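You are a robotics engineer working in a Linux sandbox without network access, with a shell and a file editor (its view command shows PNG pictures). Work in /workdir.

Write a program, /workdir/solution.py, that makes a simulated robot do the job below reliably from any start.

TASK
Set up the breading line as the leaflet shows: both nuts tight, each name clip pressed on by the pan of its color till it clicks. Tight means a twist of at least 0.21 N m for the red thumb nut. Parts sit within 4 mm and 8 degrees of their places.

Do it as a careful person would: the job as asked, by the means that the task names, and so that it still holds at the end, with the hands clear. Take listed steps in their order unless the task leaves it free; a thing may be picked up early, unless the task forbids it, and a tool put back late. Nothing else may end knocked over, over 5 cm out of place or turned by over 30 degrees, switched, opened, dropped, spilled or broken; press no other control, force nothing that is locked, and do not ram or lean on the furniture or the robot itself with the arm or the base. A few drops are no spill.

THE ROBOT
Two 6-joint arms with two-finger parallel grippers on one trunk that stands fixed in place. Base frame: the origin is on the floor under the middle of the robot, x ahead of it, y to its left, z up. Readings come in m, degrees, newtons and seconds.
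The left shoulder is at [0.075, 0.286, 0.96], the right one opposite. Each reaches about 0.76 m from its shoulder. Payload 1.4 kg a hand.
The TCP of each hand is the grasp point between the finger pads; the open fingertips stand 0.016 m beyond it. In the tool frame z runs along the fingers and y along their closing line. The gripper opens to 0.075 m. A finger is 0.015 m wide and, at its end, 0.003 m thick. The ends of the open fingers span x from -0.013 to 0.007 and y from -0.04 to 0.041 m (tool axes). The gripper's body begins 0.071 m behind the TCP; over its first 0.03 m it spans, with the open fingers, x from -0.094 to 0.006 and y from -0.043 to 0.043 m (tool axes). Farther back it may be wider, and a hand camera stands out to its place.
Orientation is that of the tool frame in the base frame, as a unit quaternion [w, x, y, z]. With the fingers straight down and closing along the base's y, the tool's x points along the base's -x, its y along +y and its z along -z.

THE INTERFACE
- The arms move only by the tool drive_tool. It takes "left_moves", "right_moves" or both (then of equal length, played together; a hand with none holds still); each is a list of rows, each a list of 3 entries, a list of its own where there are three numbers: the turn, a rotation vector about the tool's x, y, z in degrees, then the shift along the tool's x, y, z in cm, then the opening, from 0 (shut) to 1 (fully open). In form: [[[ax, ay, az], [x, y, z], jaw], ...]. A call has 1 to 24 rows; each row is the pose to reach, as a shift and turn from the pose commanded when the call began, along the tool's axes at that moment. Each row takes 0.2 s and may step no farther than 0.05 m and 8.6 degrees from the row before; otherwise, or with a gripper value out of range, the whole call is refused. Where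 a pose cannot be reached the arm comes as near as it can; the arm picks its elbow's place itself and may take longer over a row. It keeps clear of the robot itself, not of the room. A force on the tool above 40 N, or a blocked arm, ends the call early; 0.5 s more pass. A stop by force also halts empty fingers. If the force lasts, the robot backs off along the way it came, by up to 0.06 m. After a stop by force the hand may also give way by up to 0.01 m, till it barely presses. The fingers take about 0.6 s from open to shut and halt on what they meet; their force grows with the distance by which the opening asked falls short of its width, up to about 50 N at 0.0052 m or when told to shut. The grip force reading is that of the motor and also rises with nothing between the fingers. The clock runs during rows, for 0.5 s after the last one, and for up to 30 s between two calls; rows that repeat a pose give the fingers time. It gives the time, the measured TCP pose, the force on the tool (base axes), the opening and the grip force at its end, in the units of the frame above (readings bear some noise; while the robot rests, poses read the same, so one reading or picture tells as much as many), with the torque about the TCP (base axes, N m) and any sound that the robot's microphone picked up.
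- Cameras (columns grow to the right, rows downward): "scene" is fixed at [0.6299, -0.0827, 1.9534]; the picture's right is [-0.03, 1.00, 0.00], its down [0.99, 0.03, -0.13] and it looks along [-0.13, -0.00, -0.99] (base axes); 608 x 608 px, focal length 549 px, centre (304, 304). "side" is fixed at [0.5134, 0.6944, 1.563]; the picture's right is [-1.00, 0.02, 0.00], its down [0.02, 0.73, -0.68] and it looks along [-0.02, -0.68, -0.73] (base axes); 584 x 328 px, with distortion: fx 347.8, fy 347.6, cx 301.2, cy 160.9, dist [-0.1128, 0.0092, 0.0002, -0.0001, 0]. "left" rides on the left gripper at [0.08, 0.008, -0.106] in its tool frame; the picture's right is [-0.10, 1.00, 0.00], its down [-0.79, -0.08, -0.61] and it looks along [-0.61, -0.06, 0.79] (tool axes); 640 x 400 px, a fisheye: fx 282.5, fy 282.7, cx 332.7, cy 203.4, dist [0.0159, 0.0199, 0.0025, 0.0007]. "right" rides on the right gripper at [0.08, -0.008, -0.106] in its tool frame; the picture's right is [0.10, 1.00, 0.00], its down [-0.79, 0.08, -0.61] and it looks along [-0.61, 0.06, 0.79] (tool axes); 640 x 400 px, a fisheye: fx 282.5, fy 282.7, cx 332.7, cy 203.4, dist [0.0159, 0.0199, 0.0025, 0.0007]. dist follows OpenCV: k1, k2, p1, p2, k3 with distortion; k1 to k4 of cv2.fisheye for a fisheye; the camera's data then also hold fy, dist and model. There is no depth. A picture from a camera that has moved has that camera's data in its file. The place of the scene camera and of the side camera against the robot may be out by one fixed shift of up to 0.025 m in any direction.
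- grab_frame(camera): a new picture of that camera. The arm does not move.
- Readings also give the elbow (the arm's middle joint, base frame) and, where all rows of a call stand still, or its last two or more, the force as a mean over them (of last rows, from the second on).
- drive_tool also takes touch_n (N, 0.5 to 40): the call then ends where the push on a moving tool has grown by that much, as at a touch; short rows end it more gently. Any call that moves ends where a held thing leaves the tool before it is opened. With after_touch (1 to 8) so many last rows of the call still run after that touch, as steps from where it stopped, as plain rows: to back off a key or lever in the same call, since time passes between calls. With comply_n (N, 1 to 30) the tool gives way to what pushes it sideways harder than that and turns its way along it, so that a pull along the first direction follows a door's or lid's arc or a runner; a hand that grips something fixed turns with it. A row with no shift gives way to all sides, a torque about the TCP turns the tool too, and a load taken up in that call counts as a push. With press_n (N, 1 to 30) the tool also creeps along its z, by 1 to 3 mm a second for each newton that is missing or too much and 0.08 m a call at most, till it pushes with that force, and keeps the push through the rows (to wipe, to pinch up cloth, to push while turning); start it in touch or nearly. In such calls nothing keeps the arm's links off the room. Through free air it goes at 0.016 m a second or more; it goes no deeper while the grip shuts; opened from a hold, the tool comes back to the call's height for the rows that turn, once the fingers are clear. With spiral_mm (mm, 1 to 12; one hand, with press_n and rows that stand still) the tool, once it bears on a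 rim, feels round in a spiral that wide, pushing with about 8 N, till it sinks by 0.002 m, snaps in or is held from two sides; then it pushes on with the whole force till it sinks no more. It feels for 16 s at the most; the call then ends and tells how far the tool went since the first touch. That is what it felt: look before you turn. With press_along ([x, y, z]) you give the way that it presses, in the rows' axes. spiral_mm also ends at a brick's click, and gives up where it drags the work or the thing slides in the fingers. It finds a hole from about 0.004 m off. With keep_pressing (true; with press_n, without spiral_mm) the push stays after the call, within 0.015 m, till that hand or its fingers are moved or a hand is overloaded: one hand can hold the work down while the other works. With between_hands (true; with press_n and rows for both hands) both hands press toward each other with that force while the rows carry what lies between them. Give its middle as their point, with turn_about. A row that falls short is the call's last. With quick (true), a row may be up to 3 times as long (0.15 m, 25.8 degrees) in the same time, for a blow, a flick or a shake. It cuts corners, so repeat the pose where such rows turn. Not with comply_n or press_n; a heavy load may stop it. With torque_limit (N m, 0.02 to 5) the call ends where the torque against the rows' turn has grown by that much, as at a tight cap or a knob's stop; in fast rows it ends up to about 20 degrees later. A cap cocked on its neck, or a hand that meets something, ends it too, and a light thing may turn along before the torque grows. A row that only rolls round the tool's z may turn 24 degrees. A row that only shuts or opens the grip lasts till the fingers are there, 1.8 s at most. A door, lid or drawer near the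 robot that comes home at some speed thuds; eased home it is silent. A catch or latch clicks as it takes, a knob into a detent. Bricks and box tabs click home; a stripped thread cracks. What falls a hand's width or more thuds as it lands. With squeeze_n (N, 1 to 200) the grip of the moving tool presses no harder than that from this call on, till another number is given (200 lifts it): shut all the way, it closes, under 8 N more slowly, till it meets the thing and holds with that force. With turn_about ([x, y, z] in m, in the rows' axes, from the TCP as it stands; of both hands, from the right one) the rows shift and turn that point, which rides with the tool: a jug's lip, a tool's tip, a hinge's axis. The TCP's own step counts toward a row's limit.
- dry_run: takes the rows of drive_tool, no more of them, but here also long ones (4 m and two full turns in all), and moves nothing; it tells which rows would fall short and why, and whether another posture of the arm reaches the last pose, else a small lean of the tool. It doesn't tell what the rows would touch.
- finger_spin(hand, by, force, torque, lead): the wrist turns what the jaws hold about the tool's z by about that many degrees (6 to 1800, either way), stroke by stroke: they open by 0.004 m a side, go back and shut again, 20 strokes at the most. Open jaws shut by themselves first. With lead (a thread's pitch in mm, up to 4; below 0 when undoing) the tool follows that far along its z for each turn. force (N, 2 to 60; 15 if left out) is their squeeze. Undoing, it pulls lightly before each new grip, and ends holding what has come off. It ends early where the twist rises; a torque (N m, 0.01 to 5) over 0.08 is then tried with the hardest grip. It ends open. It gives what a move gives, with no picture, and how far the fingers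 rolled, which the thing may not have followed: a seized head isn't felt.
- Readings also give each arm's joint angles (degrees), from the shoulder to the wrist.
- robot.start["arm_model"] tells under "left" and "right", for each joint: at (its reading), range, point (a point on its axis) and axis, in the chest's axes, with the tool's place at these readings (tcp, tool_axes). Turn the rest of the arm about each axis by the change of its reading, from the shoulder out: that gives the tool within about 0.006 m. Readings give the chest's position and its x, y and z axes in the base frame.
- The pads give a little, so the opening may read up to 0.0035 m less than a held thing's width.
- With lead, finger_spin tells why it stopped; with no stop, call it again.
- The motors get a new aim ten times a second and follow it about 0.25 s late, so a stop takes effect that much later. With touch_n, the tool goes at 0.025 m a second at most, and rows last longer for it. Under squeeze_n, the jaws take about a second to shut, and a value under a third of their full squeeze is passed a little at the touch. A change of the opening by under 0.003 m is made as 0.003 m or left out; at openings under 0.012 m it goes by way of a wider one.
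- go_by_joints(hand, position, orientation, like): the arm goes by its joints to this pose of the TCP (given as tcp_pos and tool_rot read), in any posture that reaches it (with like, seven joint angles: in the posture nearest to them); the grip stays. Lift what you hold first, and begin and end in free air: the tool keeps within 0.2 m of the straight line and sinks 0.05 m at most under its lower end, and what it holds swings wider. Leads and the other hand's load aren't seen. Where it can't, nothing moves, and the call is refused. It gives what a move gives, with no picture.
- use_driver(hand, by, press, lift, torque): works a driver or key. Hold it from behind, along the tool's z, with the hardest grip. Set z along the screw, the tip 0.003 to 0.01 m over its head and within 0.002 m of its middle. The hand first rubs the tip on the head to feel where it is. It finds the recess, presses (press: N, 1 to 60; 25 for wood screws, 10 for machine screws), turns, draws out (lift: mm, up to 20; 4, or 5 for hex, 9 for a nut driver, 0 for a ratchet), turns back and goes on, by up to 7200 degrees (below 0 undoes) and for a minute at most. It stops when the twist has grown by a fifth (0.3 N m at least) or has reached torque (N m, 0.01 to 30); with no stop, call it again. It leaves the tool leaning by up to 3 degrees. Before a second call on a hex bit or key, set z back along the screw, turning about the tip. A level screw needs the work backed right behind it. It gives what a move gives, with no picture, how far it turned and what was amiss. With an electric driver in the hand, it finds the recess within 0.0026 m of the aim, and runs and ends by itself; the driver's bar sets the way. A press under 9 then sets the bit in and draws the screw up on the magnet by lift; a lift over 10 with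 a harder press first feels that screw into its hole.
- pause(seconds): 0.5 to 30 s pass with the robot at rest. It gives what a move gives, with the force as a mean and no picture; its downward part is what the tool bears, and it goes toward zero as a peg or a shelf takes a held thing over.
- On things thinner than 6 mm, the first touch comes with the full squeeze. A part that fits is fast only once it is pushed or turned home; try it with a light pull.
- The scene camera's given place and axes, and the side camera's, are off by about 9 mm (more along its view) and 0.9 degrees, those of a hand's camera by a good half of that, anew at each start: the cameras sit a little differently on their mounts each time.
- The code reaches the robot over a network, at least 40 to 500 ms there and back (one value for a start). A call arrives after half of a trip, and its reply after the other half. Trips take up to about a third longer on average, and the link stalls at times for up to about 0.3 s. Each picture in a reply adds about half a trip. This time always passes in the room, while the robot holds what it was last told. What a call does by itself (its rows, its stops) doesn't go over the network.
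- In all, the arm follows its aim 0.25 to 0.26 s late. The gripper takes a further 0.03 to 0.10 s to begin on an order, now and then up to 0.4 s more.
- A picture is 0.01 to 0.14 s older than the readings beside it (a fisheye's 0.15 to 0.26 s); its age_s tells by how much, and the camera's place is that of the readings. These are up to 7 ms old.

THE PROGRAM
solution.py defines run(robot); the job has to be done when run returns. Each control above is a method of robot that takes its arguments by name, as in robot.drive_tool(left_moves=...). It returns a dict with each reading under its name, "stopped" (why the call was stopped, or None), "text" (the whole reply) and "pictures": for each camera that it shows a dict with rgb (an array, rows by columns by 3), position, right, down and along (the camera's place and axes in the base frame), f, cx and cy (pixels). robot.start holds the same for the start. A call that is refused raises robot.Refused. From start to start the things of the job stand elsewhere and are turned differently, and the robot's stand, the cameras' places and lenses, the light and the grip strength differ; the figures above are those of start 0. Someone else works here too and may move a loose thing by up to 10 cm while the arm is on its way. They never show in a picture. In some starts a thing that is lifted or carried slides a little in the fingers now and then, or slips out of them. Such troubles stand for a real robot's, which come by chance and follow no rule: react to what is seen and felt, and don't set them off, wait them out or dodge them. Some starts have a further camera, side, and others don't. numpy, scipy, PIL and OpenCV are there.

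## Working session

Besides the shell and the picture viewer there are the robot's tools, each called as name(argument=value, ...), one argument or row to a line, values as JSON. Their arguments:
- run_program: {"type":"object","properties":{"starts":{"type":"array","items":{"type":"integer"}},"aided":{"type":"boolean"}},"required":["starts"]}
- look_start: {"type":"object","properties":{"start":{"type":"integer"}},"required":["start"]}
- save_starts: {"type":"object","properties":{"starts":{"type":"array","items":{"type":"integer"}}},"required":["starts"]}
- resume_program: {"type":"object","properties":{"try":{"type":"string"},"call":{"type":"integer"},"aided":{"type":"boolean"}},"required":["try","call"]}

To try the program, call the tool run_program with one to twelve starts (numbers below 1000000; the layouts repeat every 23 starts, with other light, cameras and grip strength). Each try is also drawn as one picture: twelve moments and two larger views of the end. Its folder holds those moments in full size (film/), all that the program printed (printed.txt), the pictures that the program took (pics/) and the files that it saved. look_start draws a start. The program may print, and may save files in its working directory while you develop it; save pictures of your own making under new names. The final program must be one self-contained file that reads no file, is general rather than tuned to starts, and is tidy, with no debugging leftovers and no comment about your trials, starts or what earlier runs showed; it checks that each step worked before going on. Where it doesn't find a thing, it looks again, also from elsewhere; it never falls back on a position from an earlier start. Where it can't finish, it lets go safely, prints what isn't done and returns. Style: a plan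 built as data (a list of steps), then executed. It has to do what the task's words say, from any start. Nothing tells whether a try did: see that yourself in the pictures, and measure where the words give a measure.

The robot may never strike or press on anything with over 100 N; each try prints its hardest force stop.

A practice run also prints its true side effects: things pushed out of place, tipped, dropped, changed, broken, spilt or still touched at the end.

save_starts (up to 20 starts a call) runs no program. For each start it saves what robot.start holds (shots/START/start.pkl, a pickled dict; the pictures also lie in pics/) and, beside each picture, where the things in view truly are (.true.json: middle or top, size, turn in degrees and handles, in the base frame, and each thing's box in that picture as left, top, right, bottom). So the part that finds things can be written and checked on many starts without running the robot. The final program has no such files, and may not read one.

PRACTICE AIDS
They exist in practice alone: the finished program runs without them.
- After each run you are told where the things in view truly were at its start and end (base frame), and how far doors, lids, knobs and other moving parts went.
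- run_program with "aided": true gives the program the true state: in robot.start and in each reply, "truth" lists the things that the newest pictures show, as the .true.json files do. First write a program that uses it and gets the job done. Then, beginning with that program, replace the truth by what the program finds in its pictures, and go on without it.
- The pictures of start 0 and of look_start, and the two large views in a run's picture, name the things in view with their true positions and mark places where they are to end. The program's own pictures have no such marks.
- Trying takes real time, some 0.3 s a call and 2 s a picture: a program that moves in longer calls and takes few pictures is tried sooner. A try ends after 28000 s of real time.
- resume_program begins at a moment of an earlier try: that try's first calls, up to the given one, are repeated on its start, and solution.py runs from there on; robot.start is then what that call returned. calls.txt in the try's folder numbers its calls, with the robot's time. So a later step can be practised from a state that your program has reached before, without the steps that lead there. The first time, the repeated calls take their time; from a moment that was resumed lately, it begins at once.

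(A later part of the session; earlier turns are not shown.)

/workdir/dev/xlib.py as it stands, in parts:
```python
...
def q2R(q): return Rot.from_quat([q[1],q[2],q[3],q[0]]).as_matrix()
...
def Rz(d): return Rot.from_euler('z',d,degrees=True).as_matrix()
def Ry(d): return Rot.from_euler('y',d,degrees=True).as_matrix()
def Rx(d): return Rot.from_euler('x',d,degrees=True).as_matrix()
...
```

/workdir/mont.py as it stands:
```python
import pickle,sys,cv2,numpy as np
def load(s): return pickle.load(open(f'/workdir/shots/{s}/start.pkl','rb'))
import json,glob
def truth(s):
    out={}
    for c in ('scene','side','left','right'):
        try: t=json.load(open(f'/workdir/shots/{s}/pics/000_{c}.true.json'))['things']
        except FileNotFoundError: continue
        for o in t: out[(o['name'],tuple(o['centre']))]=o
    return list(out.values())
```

run_program(
  starts=[0],
)

```text
start 0: the program ran to its end; ended at 31 s after 27 calls; force stops 0; side effects: none; picture: runs/004_start0/film.png
truly, at the start (base frame, m): breading frame middle [0.622, -0.059, 0.778], turned -85.0 degrees; white breading pan middle [0.551, 0.264, 0.765], turned -4.0 degrees; yellow breading pan middle [0.782, 0.282, 0.765], turned -137.0 degrees; orange breading pan middle [0.418, 0.253, 0.765], turned -3.0 degrees; sifting grid middle [0.714, -0.337, 0.761], turned -74.0 degrees; draining grid middle [0.561, -0.352, 0.761], turned -6.0 degrees; drip bridge middle [0.476, -0.377, 0.755], turned -169.0 degrees; drip bridge middle [0.413, -0.369, 0.755], turned 0.0 degrees; fork cup middle [0.513, -0.584, 0.782], turned -74.0 degrees; splash guard middle [0.443, -0.05, 0.777], turned -90.0 degrees; starch name clip middle [0.38, -0.099, 0.747], turned 79.0 degrees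; egg name clip middle [0.383, 0.05, 0.747], turned -111.0 degrees; crumbs name clip middle [0.382, -0.211, 0.747], turned -8.0 degrees; red thumb nut middle [0.399, 0.135, 0.748], turned 85.0 degrees; red thumb nut middle [0.356, -0.321, 0.748], turned 155.0 degrees
truly, at the end (base frame, m): breading frame middle [0.622, -0.059, 0.778], turned -85.0 degrees; white breading pan middle [0.551, 0.264, 0.765], turned -4.0 degrees; yellow breading pan middle [0.782, 0.282, 0.765], turned -137.0 degrees; orange breading pan middle [0.418, 0.253, 0.765], turned -3.0 degrees; sifting grid middle [0.714, -0.337, 0.761], turned -74.0 degrees; draining grid middle [0.561, -0.352, 0.761], turned -6.0 degrees; drip bridge middle [0.476, -0.377, 0.755], turned -169.0 degrees; drip bridge middle [0.413, -0.369, 0.755], turned 0.0 degrees; fork cup middle [0.513, -0.584, 0.782], turned -74.0 degrees; splash guard middle [0.443, -0.05, 0.777], turned -90.0 degrees; starch name clip middle [0.38, -0.099, 0.747], turned 79.0 degrees; egg name clip middle [0.383, 0.05, 0.747], turned -111.0 degrees; crumbs name clip middle [0.382, -0.211, 0.747], turned -8.0 degrees; red thumb nut middle [0.399, 0.135, 0.748], turned 85.0 degrees; red thumb nut middle [0.356, -0.321, 0.748], turned 155.0 degrees; breading line leaflet middle [0.967, -0.051, 0.873], turned -97.0 degrees
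1.0, 0.011]
left_ft_force: [-4.0, -1.9, -3.8]
left_torque: [0.06, 0.01, 0.11]
left_opening: 0.0749
left_grasp_force: 0.0
left_joint angles: [-19.1, 5.3, 0.0, 90.2, 83.4, 90.9, -18.2]
left_elbow: [0.102, 0.3142, 1.2231]
right_tcp_pos: [0.2938, -0.1576, 1.0038]
right_tool_rot: [-0.004, -0.003, 1.0, 0.005]
right_ft_force: [-0.8, 0.4, -0.5]
right_torque: [0.05, -0.01, -0.02]
right_opening: 0.0749
right_grasp_force: 0.1
right_joint angles: [26.8, 9.1, 0.0, 89.4, 81.6, 89.3, 26.4]
right_elbow: [0.1151, -0.272, 1.2209]
left joints allow a turn about the tool's z of: [100.0, -150.0]
chest position: [0.0001, -0.0002, 0.9599]
chest axes: [[1.0, 0.0, 0.0], [0.0, 1.0, 0.0], [0.0, 0.0, 1.0]]
dict_keys(['stopped', 'text', 'time_s', 'left_tcp_pos', 'left_tool_rot', 'left_ft_force', 'left_torque', 'left_opening', 'left_grasp_force', 'left_joint angles', 'left_elbow', 'right_tcp_pos', 'right_tool_rot', 'right_ft_force', 'right_torque', 'right_opening', 'right_grasp_force', 'right_joint angles', 'right_elbow', "left joints allow a turn about the tool's z of", 'chest position', 'chest axes', 'pictures']) dict_keys([])
(array([-10.5,  -3.6,  -2.7]), array([ 0.6952,  2.1878, -0.2348]))
taken
dict_keys(['stopped', 'text', 'taken', 'pictures'])
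(array([-10.3,   2.9,  -6.9]), array([0.1783, 2.175 , 0.5445])) None [24.4, 34.9, 0.0, 57.5, 21.6, 111.9, 9.6]
(array([-48.2,  -1.2,  14.5]), array([ 0.7511, -1.0354, -0.8729])) None [21.8, 58.1, 0.0, 18.2, 34.2, 111.1, 8.5]
(array([-50. ,   0.5, -21. ]), array([-0.5975,  4.3805, -1.2495])) None [16.6, 48.8, 0.0, 55.3, 1.0, 107.3, 3.9]
(array([-47.6,  -5. ,  24.3]), array([ 1.5485, -2.0539, -0.9135])) None [25.7, 66.4, 0.0, 17.7, 13.9, 106.4, 3.5]
(array([-50. ,  -3.7,  91. ]), array([  2.6612, -10.9008,  -0.7788])) None [25.9, 66.4, 0.0, 17.4, 15.4, 106.3, 3.4]
(array([-47.9,   1.2,  50.1]), array([-0.0282, -7.3375, -0.1597])) None [16.3, 48.3, 0.0, 57.5, -2.6, 106.0, 3.7]
(array([-38.4,   3.1,  95.9]), array([  1.4959, -13.1661,  -0.0646])) None [15.7, 53.9, 0.0, 46.9, 6.5, 104.5, 6.0]
(array([-40.9, -49.7,  91.6]), array([  2.9261, -11.5173,  -4.0854])) None [21.7, 67.5, 0.0, 20.4, 20.9, 104.5, 6.2]
(array([-49.3,   1.7,   6.9]), array([-0.997 ,  5.2748, -0.2382])) None [22.5, 64.5, 0.0, 18.3, 23.6, 111.2, 7.1]
(array([-57.1,   4.7,  20.4]), array([ 0.5725,  3.5729, -0.0187])) None [22.3, 67.7, 0.0, 17.8, 29.7, 110.5, 8.7]
(array([-57. ,   5.4,  79.3]), array([ 0.3133, -6.0766, -0.084 ])) None [22.1, 67.7, 0.0, 17.8, 30.0, 110.2, 9.0]
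```

```bash
cd /workdir/runs/004_start0; ls . pics film; cat calls.txt | head -40; head -5 printed.txt
```

```text
.:
calls.txt
film
film.png
log.pkl
pics
printed.txt
solution.py

film:
00_0s.png
01_5s.png
02_5s.png
03_11s.png
04_11s.png
05_16s.png
06_16s.png
07_22s.png
08_22s.png
09_28s.png
10_28s.png
11_31s.png

pics:
000_left.json
000_left.png
000_right.json
000_right.png
000_scene.json
000_scene.png
000_side.json
000_side.png
004_right.json
004_right.png
006_right.json
006_right.png
008_right.json
008_right.png
011_right.json
011_right.png
013_right.json
013_right.png
015_right.json
015_right.png
017_right.json
017_right.png
020_right.json
020_right.png
022_right.json
022_right.png
028_left.json
028_left.png
030_left.json
030_left.png
032_left.json
032_left.png
1 3.0 s drive_tool
2 5.1 s drive_tool
3 5.3 s grab_frame
4 7.5 s drive_tool
5 7.7 s grab_frame
6 9.1 s drive_tool
7 9.2 s grab_frame
8 10.6 s drive_tool
9 10.8 s grab_frame
10 12.5 s drive_tool
11 12.7 s grab_frame
12 13.7 s drive_tool
13 13.8 s grab_frame
14 15.6 s drive_tool
15 15.8 s grab_frame
16 16.9 s drive_tool
17 17.1 s grab_frame
18 18.7 s drive_tool
19 18.8 s grab_frame
20 22.4 s drive_tool
21 26.1 s drive_tool
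22 27.9 s drive_tool
23 28.1 s grab_frame
24 29.5 s drive_tool
25 29.6 s grab_frame
26 30.6 s drive_tool
27 30.8 s grab_frame
time_s: 3.0
left_tcp_pos: [0.2975, 0.3998, 1.0186]
left_tool_rot: [0.007, -0.008, 1.0, 0.011]
left_ft_force: [-4.0, -1.9, -3.8]
left_torque: [0.06, 0.01, 0.11]
```

```bash
cd /workdir; cat > mo.py <<'E'
import sys,cv2,numpy as np,os
# usage: mo.py out ncol scale rot files...
out,nc,sc,rot=sys.argv[1],int(sys.argv[2]),float(sys.argv[3]),int(sys.argv[4])
ims=[]
for f in sys.argv[5:]:
    im=cv2.imread(f)
    if rot: im=im[::-1,::-1].copy()
    im=cv2.resize(im,None,fx=sc,fy=sc,interpolation=cv2.INTER_CUBIC if sc>1 else cv2.INTER_AREA)
    cv2.putText(im,os.path.basename(f)[:-4],(5,18),0,0.55,(0,255,255),1); ims.append(im)
h=max(i.shape[0] for i in ims);w=max(i.shape[1] for i in ims)
ims=[cv2.copyMakeBorder(i,0,h-i.shape[0],0,w-i.shape[1],0) for i in ims]
while len(ims)%nc: ims.append(np.zeros_like(ims[0]))
cv2.imwrite(out,np.vstack([np.hstack(ims[i:i+nc]) for i in range(0,len(ims),nc)]))
E
python3 mo.py v/a.png 3 1 1 runs/004_start0/pics/0{04,06,08,11,13,15,17,20,22}_right.png runs/004_start0/pics/0{28,30,32}_left.png
```

```text
(no output)
```

View /workdir/v/a.png

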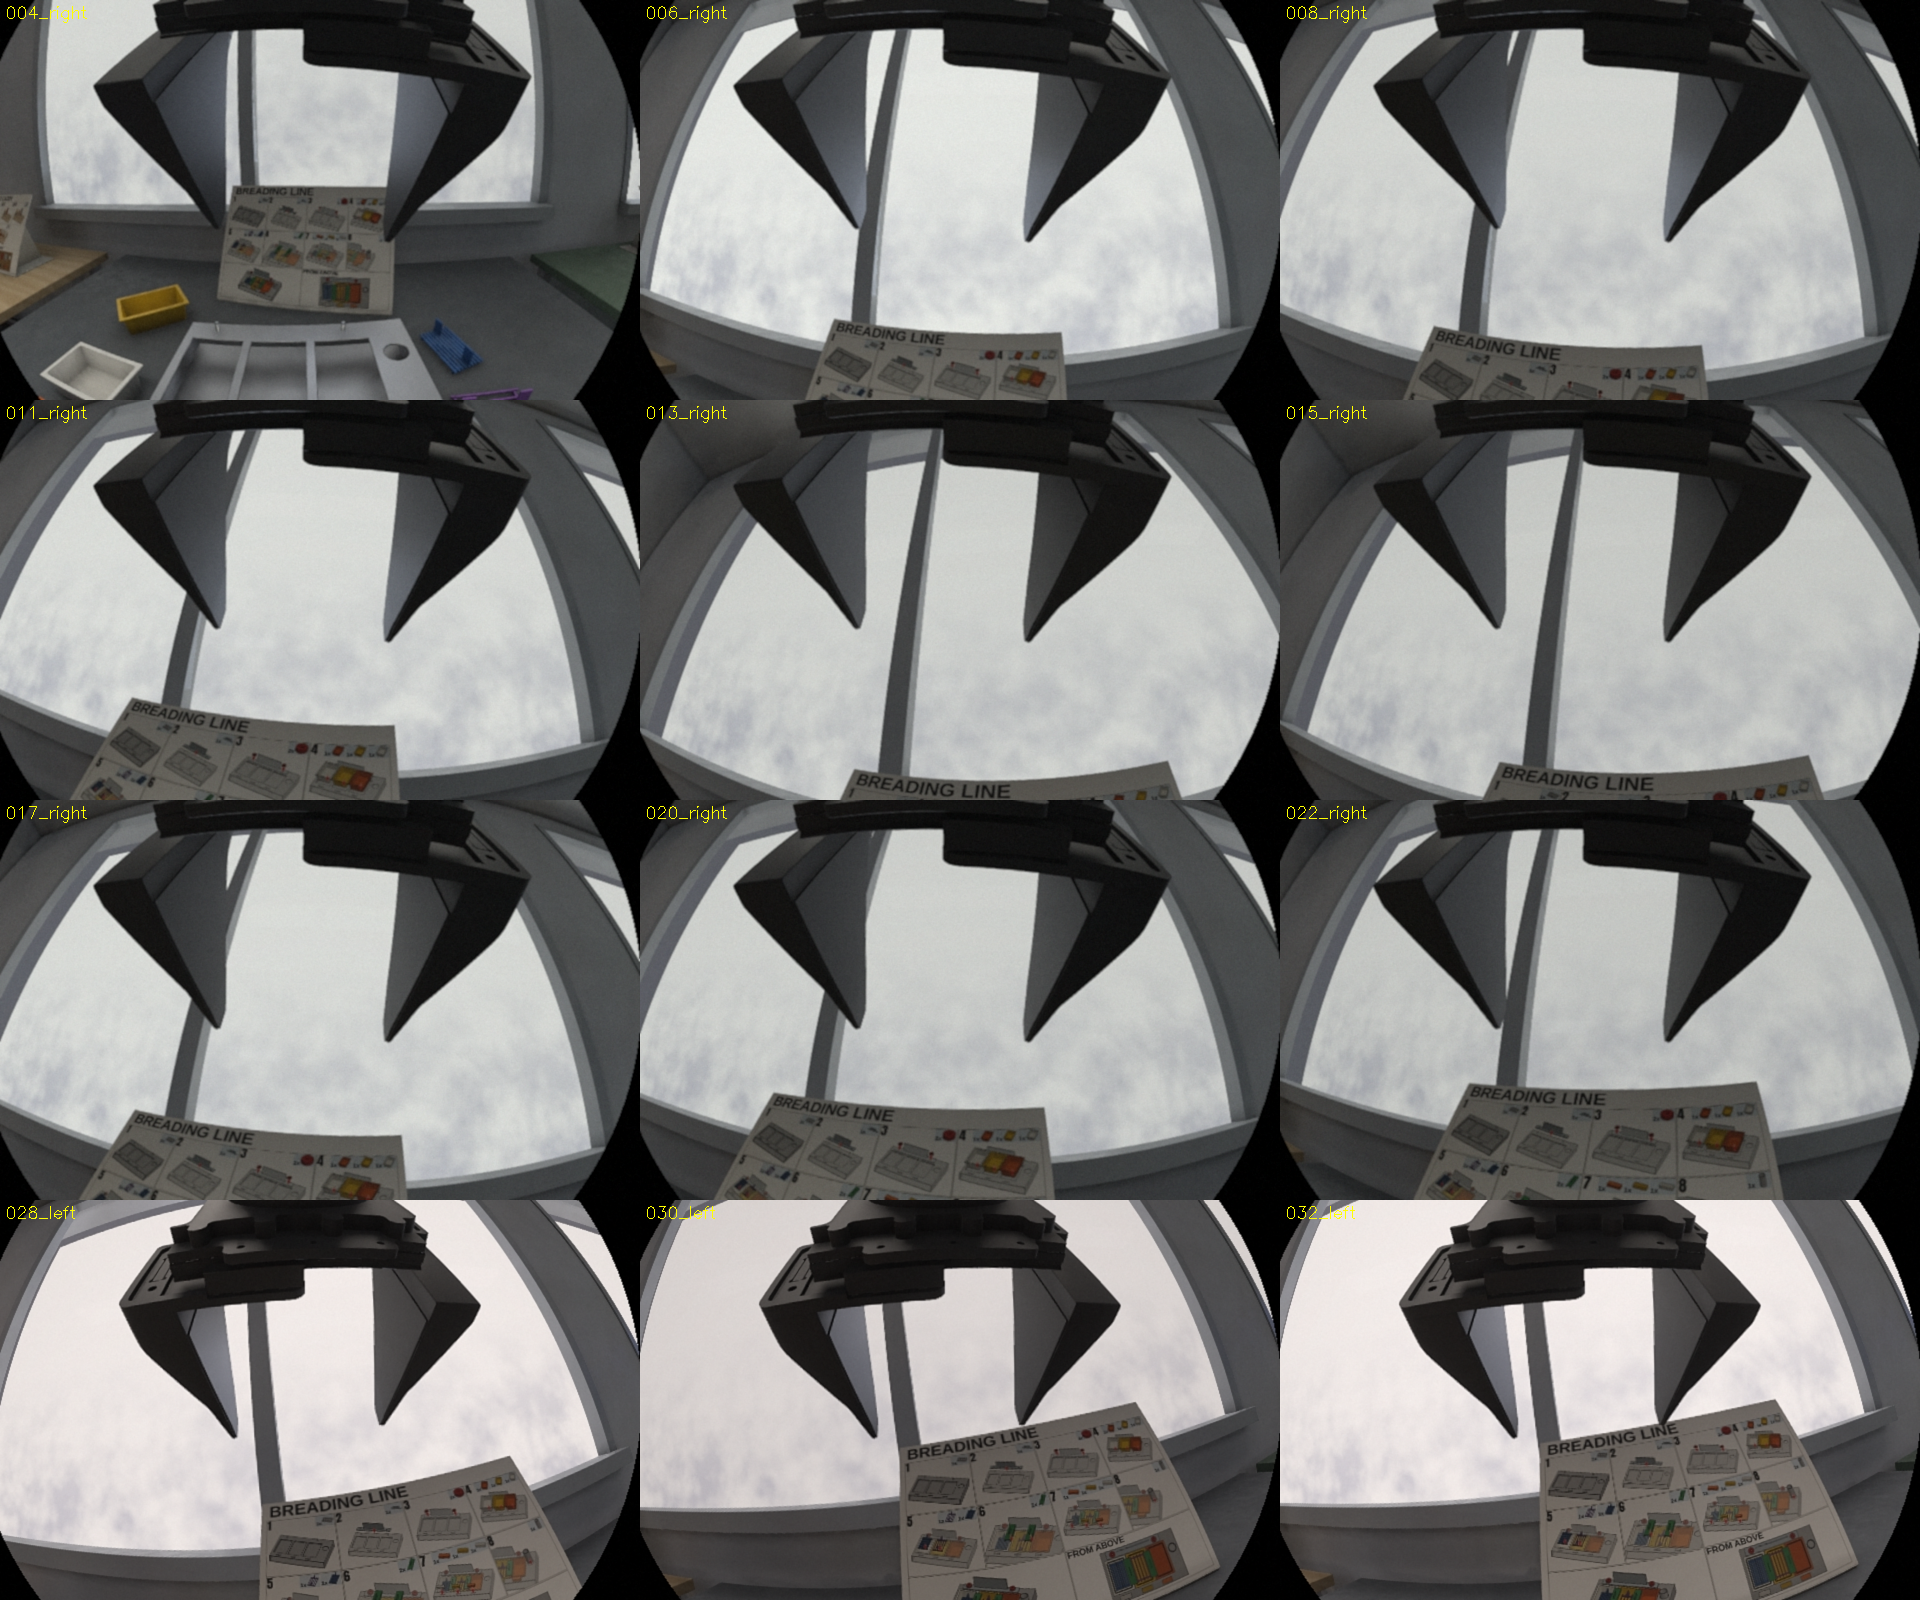

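View /workdir/runs/004_start0/film.png

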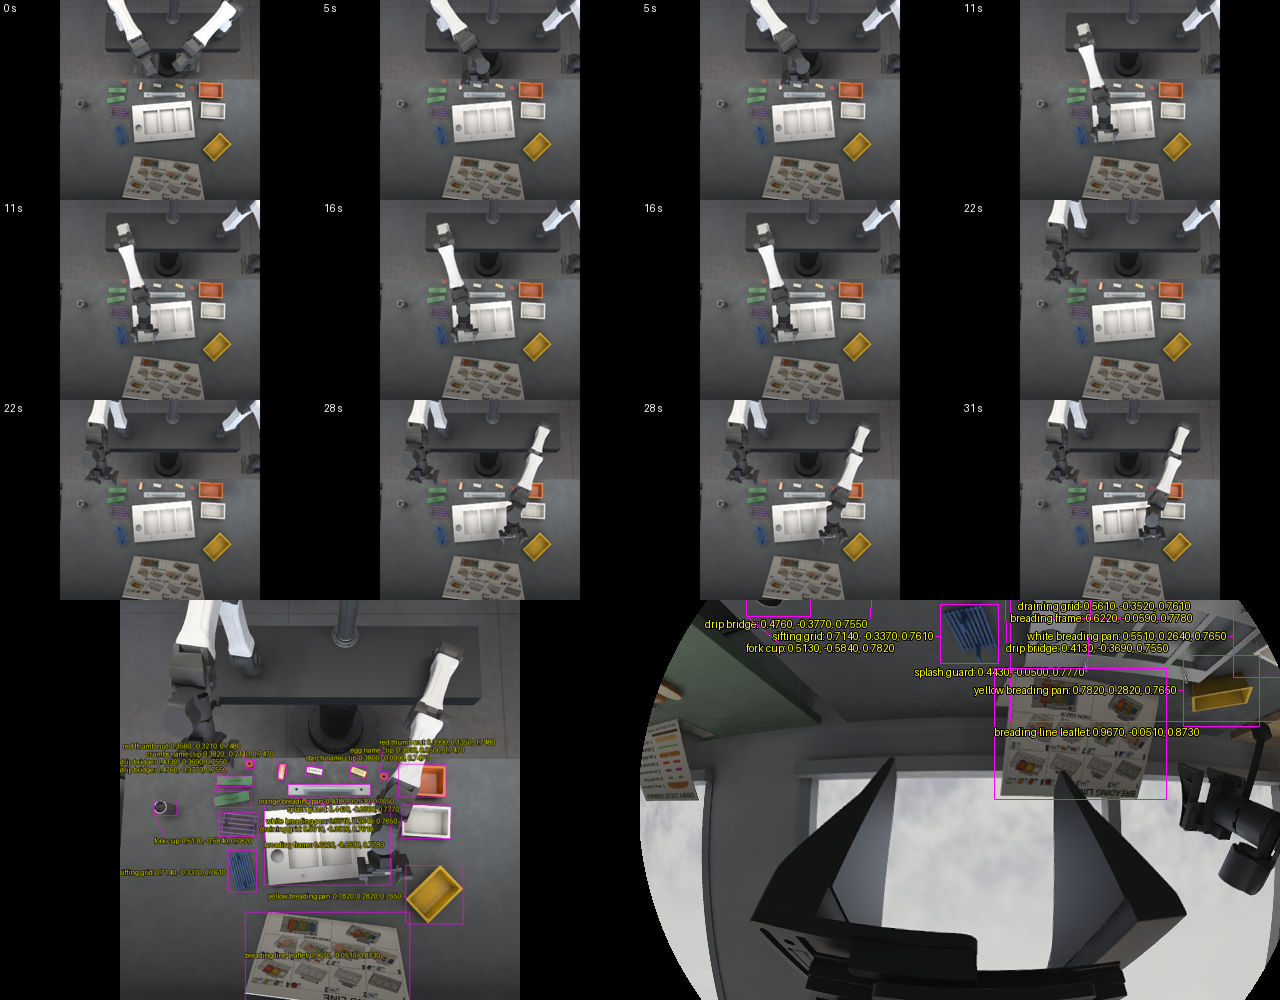

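```bash
cd /workdir; python3 -c "
from mont import *
from scipy.spatial.transform import Rotation as Rot
np.set_printoptions(suppress=True,precision=4,linewidth=200)
print(cv2.imread('runs/004_start0/film/05_16s.png').shape)
for s in (0,5):
  for h in ('left','right'):
    m=load(s)['arm_model'][h]
    P=np.array(m['point']);A=np.array(m['axis']);t=np.array(m['tcp']);R=np.array(m['tool_axes']).T
    q=np.array(m['at'])
    # undo joints from the wrist inward
    for i in range(6,-1,-1):
        if not A[i].any(): continue
        r=Rot.from_rotvec(-np.radians(q[i])*A[i]/np.linalg.norm(A[i])).as_matrix()
        for j in range(i+1,7): P[j]=P[i]+r@(P[j]-P[i]);A[j]=r@A[j]
        t=P[i]+r@(t-P[i]);R=r@R
    print(h);print(np.hstack([P,A]));print(t);print(R)
"

```

```text
(400, 640, 3)
left
[[ 0.06    0.3    -0.0409  0.      0.     -1.    ]
 [ 0.08    0.2999  0.      0.      1.      0.    ]
 [ 0.08    0.2999  0.      0.      0.      0.    ]
 [ 0.08    0.3     0.2639  0.      1.     -0.    ]
 [ 0.0199  0.3     0.5089  0.      1.     -0.    ]
 [-0.0195  0.3     0.5829 -0.9999 -0.0001 -0.    ]
 [ 0.02    0.2647  0.5829 -0.0001  1.0001  0.    ]]
[0.0639 0.1337 0.5829]
[[ 1.     -0.0001  0.0001]
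 [ 0.0001 -0.     -1.0001]
 [ 0.0001  1.     -0.    ]]
right
[[ 0.06   -0.3    -0.0409  0.      0.      1.    ]
 [ 0.0799 -0.3    -0.     -0.      1.      0.    ]
 [ 0.0799 -0.3    -0.      0.      0.      0.    ]
 [ 0.08   -0.3     0.264  -0.      1.      0.    ]
 [ 0.02   -0.3     0.509  -0.      1.     -0.    ]
 [-0.0195 -0.3     0.5831  1.      0.     -0.0001]
 [ 0.02   -0.2647  0.5831  0.      1.     -0.    ]]
[ 0.064  -0.1337  0.5831]
[[ 1.     -0.0001  0.    ]
 [-0.     -0.0001  1.    ]
 [-0.0001 -1.     -0.    ]]
left
[[ 0.06    0.3    -0.0409  0.      0.     -1.    ]
 [ 0.08    0.3     0.      0.      1.      0.    ]
 [ 0.08    0.3     0.      0.      0.      0.    ]
 [ 0.08    0.3     0.264   0.      1.     -0.    ]
 [ 0.0201  0.3     0.509   0.      1.     -0.    ]
 [-0.0195  0.3     0.5829 -1.      0.     -0.0001]
 [ 0.02    0.2646  0.583   0.0001  1.     -0.    ]]
[0.0641 0.1337 0.5829]
[[ 1.     -0.0002 -0.0001]
 [-0.0001 -0.     -1.    ]
 [ 0.0002  1.      0.    ]]
right
[[ 0.06   -0.3    -0.0409  0.      0.      1.    ]
 [ 0.08   -0.3     0.      0.      1.      0.    ]
 [ 0.08   -0.3     0.      0.      0.      0.    ]
 [ 0.0799 -0.3     0.264   0.      1.      0.    ]
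 [ 0.02   -0.3     0.5091  0.      1.      0.    ]
 [-0.0195 -0.3     0.5831  1.     -0.     -0.0001]
 [ 0.02   -0.2647  0.5831  0.0001  1.      0.0001]]
[ 0.064  -0.1337  0.5831]
[[ 1.      0.0001  0.0001]
 [-0.0001  0.0001  1.    ]
 [ 0.     -1.      0.0001]]
```

```bash
cd /workdir; cat > dev/kin.py <<'E'
SIDE={'left':1.0,'right':-1.0}
L1=0.264; L2=float(np.hypot(0.06,0.245)); BEND=float(np.arctan2(0.06,0.245))
LIM=np.array([[-148,173],[-88,118],[2,175],[-88,88],[2,178],[-118,118]],float)
def fk(h,q):
    s=SIDE[h]; q=[q[0],q[1],*q[3:]] if len(q)==7 else q
    R=Rz(-s*q[0]); p=np.array([0.06,0.3*s,0.96])+R@[0.02,0,0]
    R=R@Ry(q[1]); p=p+R@[0,0,L1]; R=R@Ry(q[2]); p=p+R@[-0.06,0,0.245]
    R=R@Ry(q[3]); p=p+R@[0,0,0.074]; R=R@Rx(-s*(q[4]-90))@Rz(-s*q[5])
    return p+R@[0.044,0,0.1663],R
def ik(h,p,R):
    s=SIDE[h]; c=np.asarray(p)-R@[0.044,0,0.1663]-[0.06,0.3*s,0.96]
    t=np.degrees(np.arctan2(c[1],c[0])); M=Rz(-t)@R
    a=-np.degrees(np.arcsin(np.clip(M[1,2],-1,1))); phi=np.arctan2(M[0,2],M[2,2])%(2*np.pi)
    r=np.degrees(np.arctan2(M[1,0],M[1,1]))
    u=np.hypot(c[0],c[1])-0.02-0.074*np.sin(phi); v=c[2]-0.074*np.cos(phi)
    d=np.hypot(u,v); e=np.arccos(np.clip((d*d-L1*L1-L2*L2)/(2*L1*L2),-1,1))
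    q2=np.arctan2(u,v)-np.arctan2(L2*np.sin(e),L1+L2*np.cos(e)); q3=e+BEND
    return np.array([-s*t,np.degrees(q2),np.degrees(q3),np.degrees(phi-q2-q3),90-s*a,-s*r]),L1+L2-d
E
cat > t.py <<'E'
exec(open('dev/xlib.py').read()); exec(open('dev/kin.py').read())
from mont import *
st,log=pickle.load(open('runs/004_start0/log.pkl','rb'))
for tag,d in log[:8]:
    if tag[0]!='move': continue
    for h in('left','right'):
        p,R=fk(h,d[h+'_joint angles']); print(h,(p-d[h+'_tcp_pos'])*1000,np.degrees(Rot.from_matrix(R@q2R(d[h+'_tool_rot']).T).as_rotvec()),ik(h,d[h+'_tcp_pos'],q2R(d[h+'_tool_rot'])),d[h+'_joint angles'])
for s in range(23):
    o=[]
    for t in sorted(truth(s),key=lambda t:t['name']):
        c=np.array(t['centre']); o.append('%s %.2f'%(t['name'][:4],min(np.hypot(c[0]-0.06,c[1]-y) for y in(.3,-.3))))
    print(s,' '.join(o))
E
python3 t.py
cat > rect.py <<'E'
from mont import *
def rect(p,z=0.74,res=0.002,x0=0.2,x1=1.1,y0=-0.75,y1=0.75):
    xs=np.arange(x1,x0,-res);ys=np.arange(y1,y0,-res)
    X,Y=np.meshgrid(xs,ys,indexing='ij')
    D=np.stack([X,Y,0*X+z],-1)-p['position']
    a=D@p['along'];u=D@p['right']/a*p['f']+p['cx'];v=D@p['down']/a*p['f']+p['cy']
    return cv2.remap(p['rgb'],u.astype('f4'),v.astype('f4'),cv2.INTER_CUBIC)
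if __name__=='__main__':
  for k in range(2):
    ims=[]
    for s in range(12*k,12*k+12):
        im=rect(load(s)['pictures']['scene'],res=0.0025)
        for y in(.3,-.3):
            for r in (.5,.6,.7): cv2.circle(im,(int((.75-y)/.0025),int((1.1-.06)/.0025)),int(r/.0025),(0,255,255),1)
        cv2.putText(im,str(s),(5,25),0,0.9,(255,255,0),2);ims.append(im)
    cv2.imwrite(f'v/m{k}.png',np.vstack([np.hstack(ims[i:i+3]) for i in range(0,12,3)])[...,::-1])
E
python3 rect.py
```

```text
left [-0.1634 -0.309  -0.3089] [-0.0562  0.0473 -0.0079] (array([-19.126 ,   5.3092,  90.1121,  83.4153,  90.9373, -18.2188]), np.float64(0.11034851679228785)) [-19.1, 5.3, 0.0, 90.2, 83.4, 90.9, -18.2]
right [0.2297 0.0097 0.0255] [ 0.0086 -0.0558  0.0553] (array([26.8011,  9.0971, 89.4192, 81.6366, 89.2824, 26.4563]), np.float64(0.10842796890073836)) [26.8, 9.1, 0.0, 89.4, 81.6, 89.3, 26.4]
left [0.0013 0.2174 0.0127] [-0.0121 -0.0326  0.0344] (array([-19.1431,   5.3055,  90.1025,  83.8191,  90.8224, -19.3779]), np.float64(0.1103219235379801)) [-19.2, 5.3, 0.0, 90.1, 83.8, 90.8, -19.4]
right [-0.237   0.2141 -0.4259] [-0.0874  0.1169  0.0298] (array([ 31.9516,  15.1023,  69.5824,  61.7669, 108.5795,  26.7908]), np.float64(0.060017221107183216)) [32.0, 15.2, 0.0, 69.5, 61.9, 108.6, 26.8]
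left [-0.1987  0.1174 -0.0873] [-0.0121 -0.0326  0.0344] (array([-19.1487,   5.3577,  90.0222,  83.8471,  90.8223, -19.3835]), np.float64(0.11009853685778731)) [-19.2, 5.3, 0.0, 90.1, 83.8, 90.8, -19.4]
right [ 0.2316 -0.4667 -0.496 ] [-0.03   -0.0025  0.043 ] (array([ 24.4665,  34.9372,  57.319 ,  21.7621, 111.9884,   9.6759]), np.float64(0.03682870966869145)) [24.4, 34.9, 0.0, 57.5, 21.6, 111.9, 9.6]
left [0.0371 0.1344 0.182 ] [ 0.021  -0.0124  0.0355] (array([-19.1819,   5.2912,  90.0532,  83.774 ,  90.784 , -19.4172]), np.float64(0.11018476541650435)) [-19.2, 5.3, 0.0, 90.0, 83.8, 90.8, -19.4]
right [-0.1625 -0.107  -0.5049] [0.0311 0.1013 0.0054] (array([ 21.8173,  58.3014,  17.7642,  34.331 , 111.1445,   8.4417]), np.float64(0.0003148472463045948)) [21.8, 58.1, 0.0, 18.2, 34.2, 111.1, 8.5]
left [ 0.1332 -0.0625  0.054 ] [-0.0724 -0.0435 -0.0661] (array([-19.1819,   5.2945,  90.0267,  83.7973,  90.784 , -19.4172]), np.float64(0.11011092887965673)) [-19.2, 5.3, 0.0, 90.0, 83.8, 90.7, -19.5]
right [-0.2024  0.5527  0.147 ] [-0.0207  0.0294  0.1162] (array([ 16.5667,  48.8244,  55.3137,   0.9381, 107.3771,   3.9342]), np.float64(0.03355222559937604)) [16.6, 48.8, 0.0, 55.3, 1.0, 107.3, 3.9]
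0 brea 0.61 crum 0.33 drai 0.50 drip 0.42 drip 0.36 egg  0.41 fork 0.53 oran 0.36 red  0.38 red  0.30 sift 0.66 spla 0.46 star 0.38 whit 0.49 yell 0.72
1 brea 0.55 crum 0.31 drai 0.59 drip 0.40 drip 0.46 egg  0.38 fork 0.55 oran 0.39 red  0.49 red  0.38 sift 0.75 spla 0.41 star 0.33 whit 0.55 yell 0.71
2 brea 0.67 crum 0.46 drai 0.49 drip 0.44 drip 0.40 egg  0.39 fork 0.71 oran 0.41 red  0.49 red  0.47 sift 0.63 spla 0.50 star 0.41 whit 0.54 yell 0.73
3 brea 0.62 crum 0.33 drai 0.57 drip 0.45 drip 0.35 egg  0.40 fork 0.53 oran 0.35 red  0.41 red  0.38 sift 0.70 spla 0.46 star 0.38 whit 0.51 yell 0.70
4 brea 0.59 crum 0.40 drai 0.50 drip 0.67 drip 0.50 egg  0.34 fork 0.38 oran 0.35 red  0.34 red  0.41 sift 0.67 spla 0.46 star 0.38 whit 0.53 yell 0.73
5 brea 0.64 crum 0.42 drai 0.52 drip 0.44 drip 0.35 egg  0.36 fork 0.61 oran 0.36 red  0.36 red  0.36 sift 0.71 spla 0.49 star 0.39 whit 0.50 yell 0.64
6 brea 0.64 crum 0.37 drai 0.70 drip 0.36 drip 0.46 egg  0.42 fork 0.50 oran 0.37 red  0.40 red  0.33 sift 0.69 spla 0.45 star 0.40 whit 0.49 yell 0.74
7 brea 0.62 crum 0.35 drai 0.53 drip 0.53 drip 0.32 egg  0.40 fork 0.41 oran 0.36 red  0.37 red  0.40 sift 0.66 spla 0.49 star 0.43 whit 0.52 yell 0.73
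8 brea 0.66 crum 0.33 drai 0.52 drip 0.38 drip 0.54 egg  0.42 fork 0.61 oran 0.34 red  0.39 red  0.38 sift 0.73 spla 0.48 star 0.42 whit 0.47 yell 0.64
9 brea 0.70 crum 0.46 drai 0.56 drip 0.49 drip 0.39 egg  0.41 fork 0.45 oran 0.43 red  0.43 red  0.44 sift 0.63 spla 0.51 star 0.46 whit 0.56 yell 0.74
10 brea 0.62 crum 0.34 drai 0.69 drip 0.54 drip 0.36 egg  0.42 fork 0.46 oran 0.35 red  0.42 red  0.34 sift 0.61 spla 0.43 star 0.40 whit 0.50 yell 0.70
11 brea 0.70 crum 0.39 drai 0.55 drip 0.68 drip 0.35 egg  0.35 fork 0.44 oran 0.36 red  0.42 red  0.38 sift 0.67 spla 0.49 star 0.41 whit 0.50 yell 0.68
12 brea 0.61 crum 0.31 drai 0.67 drip 0.58 drip 0.46 egg  0.37 fork 0.33 oran 0.36 red  0.43 red  0.40 sift 0.69 spla 0.45 star 0.39 whit 0.50 yell 0.66
13 brea 0.62 crum 0.44 drai 0.50 drip 0.41 drip 0.48 egg  0.33 fork 0.34 oran 0.40 red  0.38 red  0.36 sift 0.65 spla 0.44 star 0.37 whit 0.52 yell 0.71
14 brea 0.64 crum 0.43 drai 0.42 drip 0.47 drip 0.30 egg  0.32 fork 0.49 oran 0.33 red  0.34 red  0.35 sift 0.63 spla 0.50 star 0.39 whit 0.47 yell 0.65
15 brea 0.72 crum 0.39 drai 0.53 drip 0.53 drip 0.36 egg  0.54 fork 0.47 oran 0.36 red  0.48 red  0.46 sift 0.72 spla 0.49 star 0.38 whit 0.49 yell 0.66
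16 brea 0.65 crum 0.44 drai 0.71 drip 0.43 drip 0.32 egg  0.43 fork 0.52 oran 0.35 red  0.38 red  0.41 sift 0.66 spla 0.47 star 0.37 whit 0.49 yell 0.71
17 brea 0.57 crum 0.46 drai 0.53 drip 0.41 drip 0.29 egg  0.27 fork 0.36 oran 0.34 red  0.38 red  0.40 sift 0.68 spla 0.34 star 0.32 whit 0.52 yell 0.69
18 brea 0.58 crum 0.43 drai 0.45 drip 0.56 drip 0.33 egg  0.30 fork 0.34 oran 0.38 red  0.29 red  0.36 sift 0.63 spla 0.38 star 0.38 whit 0.50 yell 0.70
19 brea 0.54 crum 0.41 drai 0.37 drip 0.40 drip 0.25 egg  0.21 fork 0.61 oran 0.29 red  0.33 red  0.38 sift 0.52 spla 0.30 star 0.31 whit 0.41 yell 0.66
20 brea 0.69 crum 0.45 drai 0.54 drip 0.46 drip 0.50 egg  0.39 fork 0.39 oran 0.40 red  0.38 red  0.41 sift 0.70 spla 0.49 star 0.43 whit 0.54 yell 0.72
21 brea 0.53 crum 0.26 drai 0.44 drip 0.48 drip 0.33 egg  0.21 fork 0.40 oran 0.36 red  0.28 red  0.33 sift 0.63 spla 0.32 star 0.23 whit 0.48 yell 0.61
22 brea 0.69 crum 0.42 drai 0.68 drip 0.52 drip 0.40 egg  0.39 fork 0.51 oran 0.44 red  0.42 red  0.45 sift 0.63 spla 0.50 star 0.43 whit 0.56 yell 0.75
```

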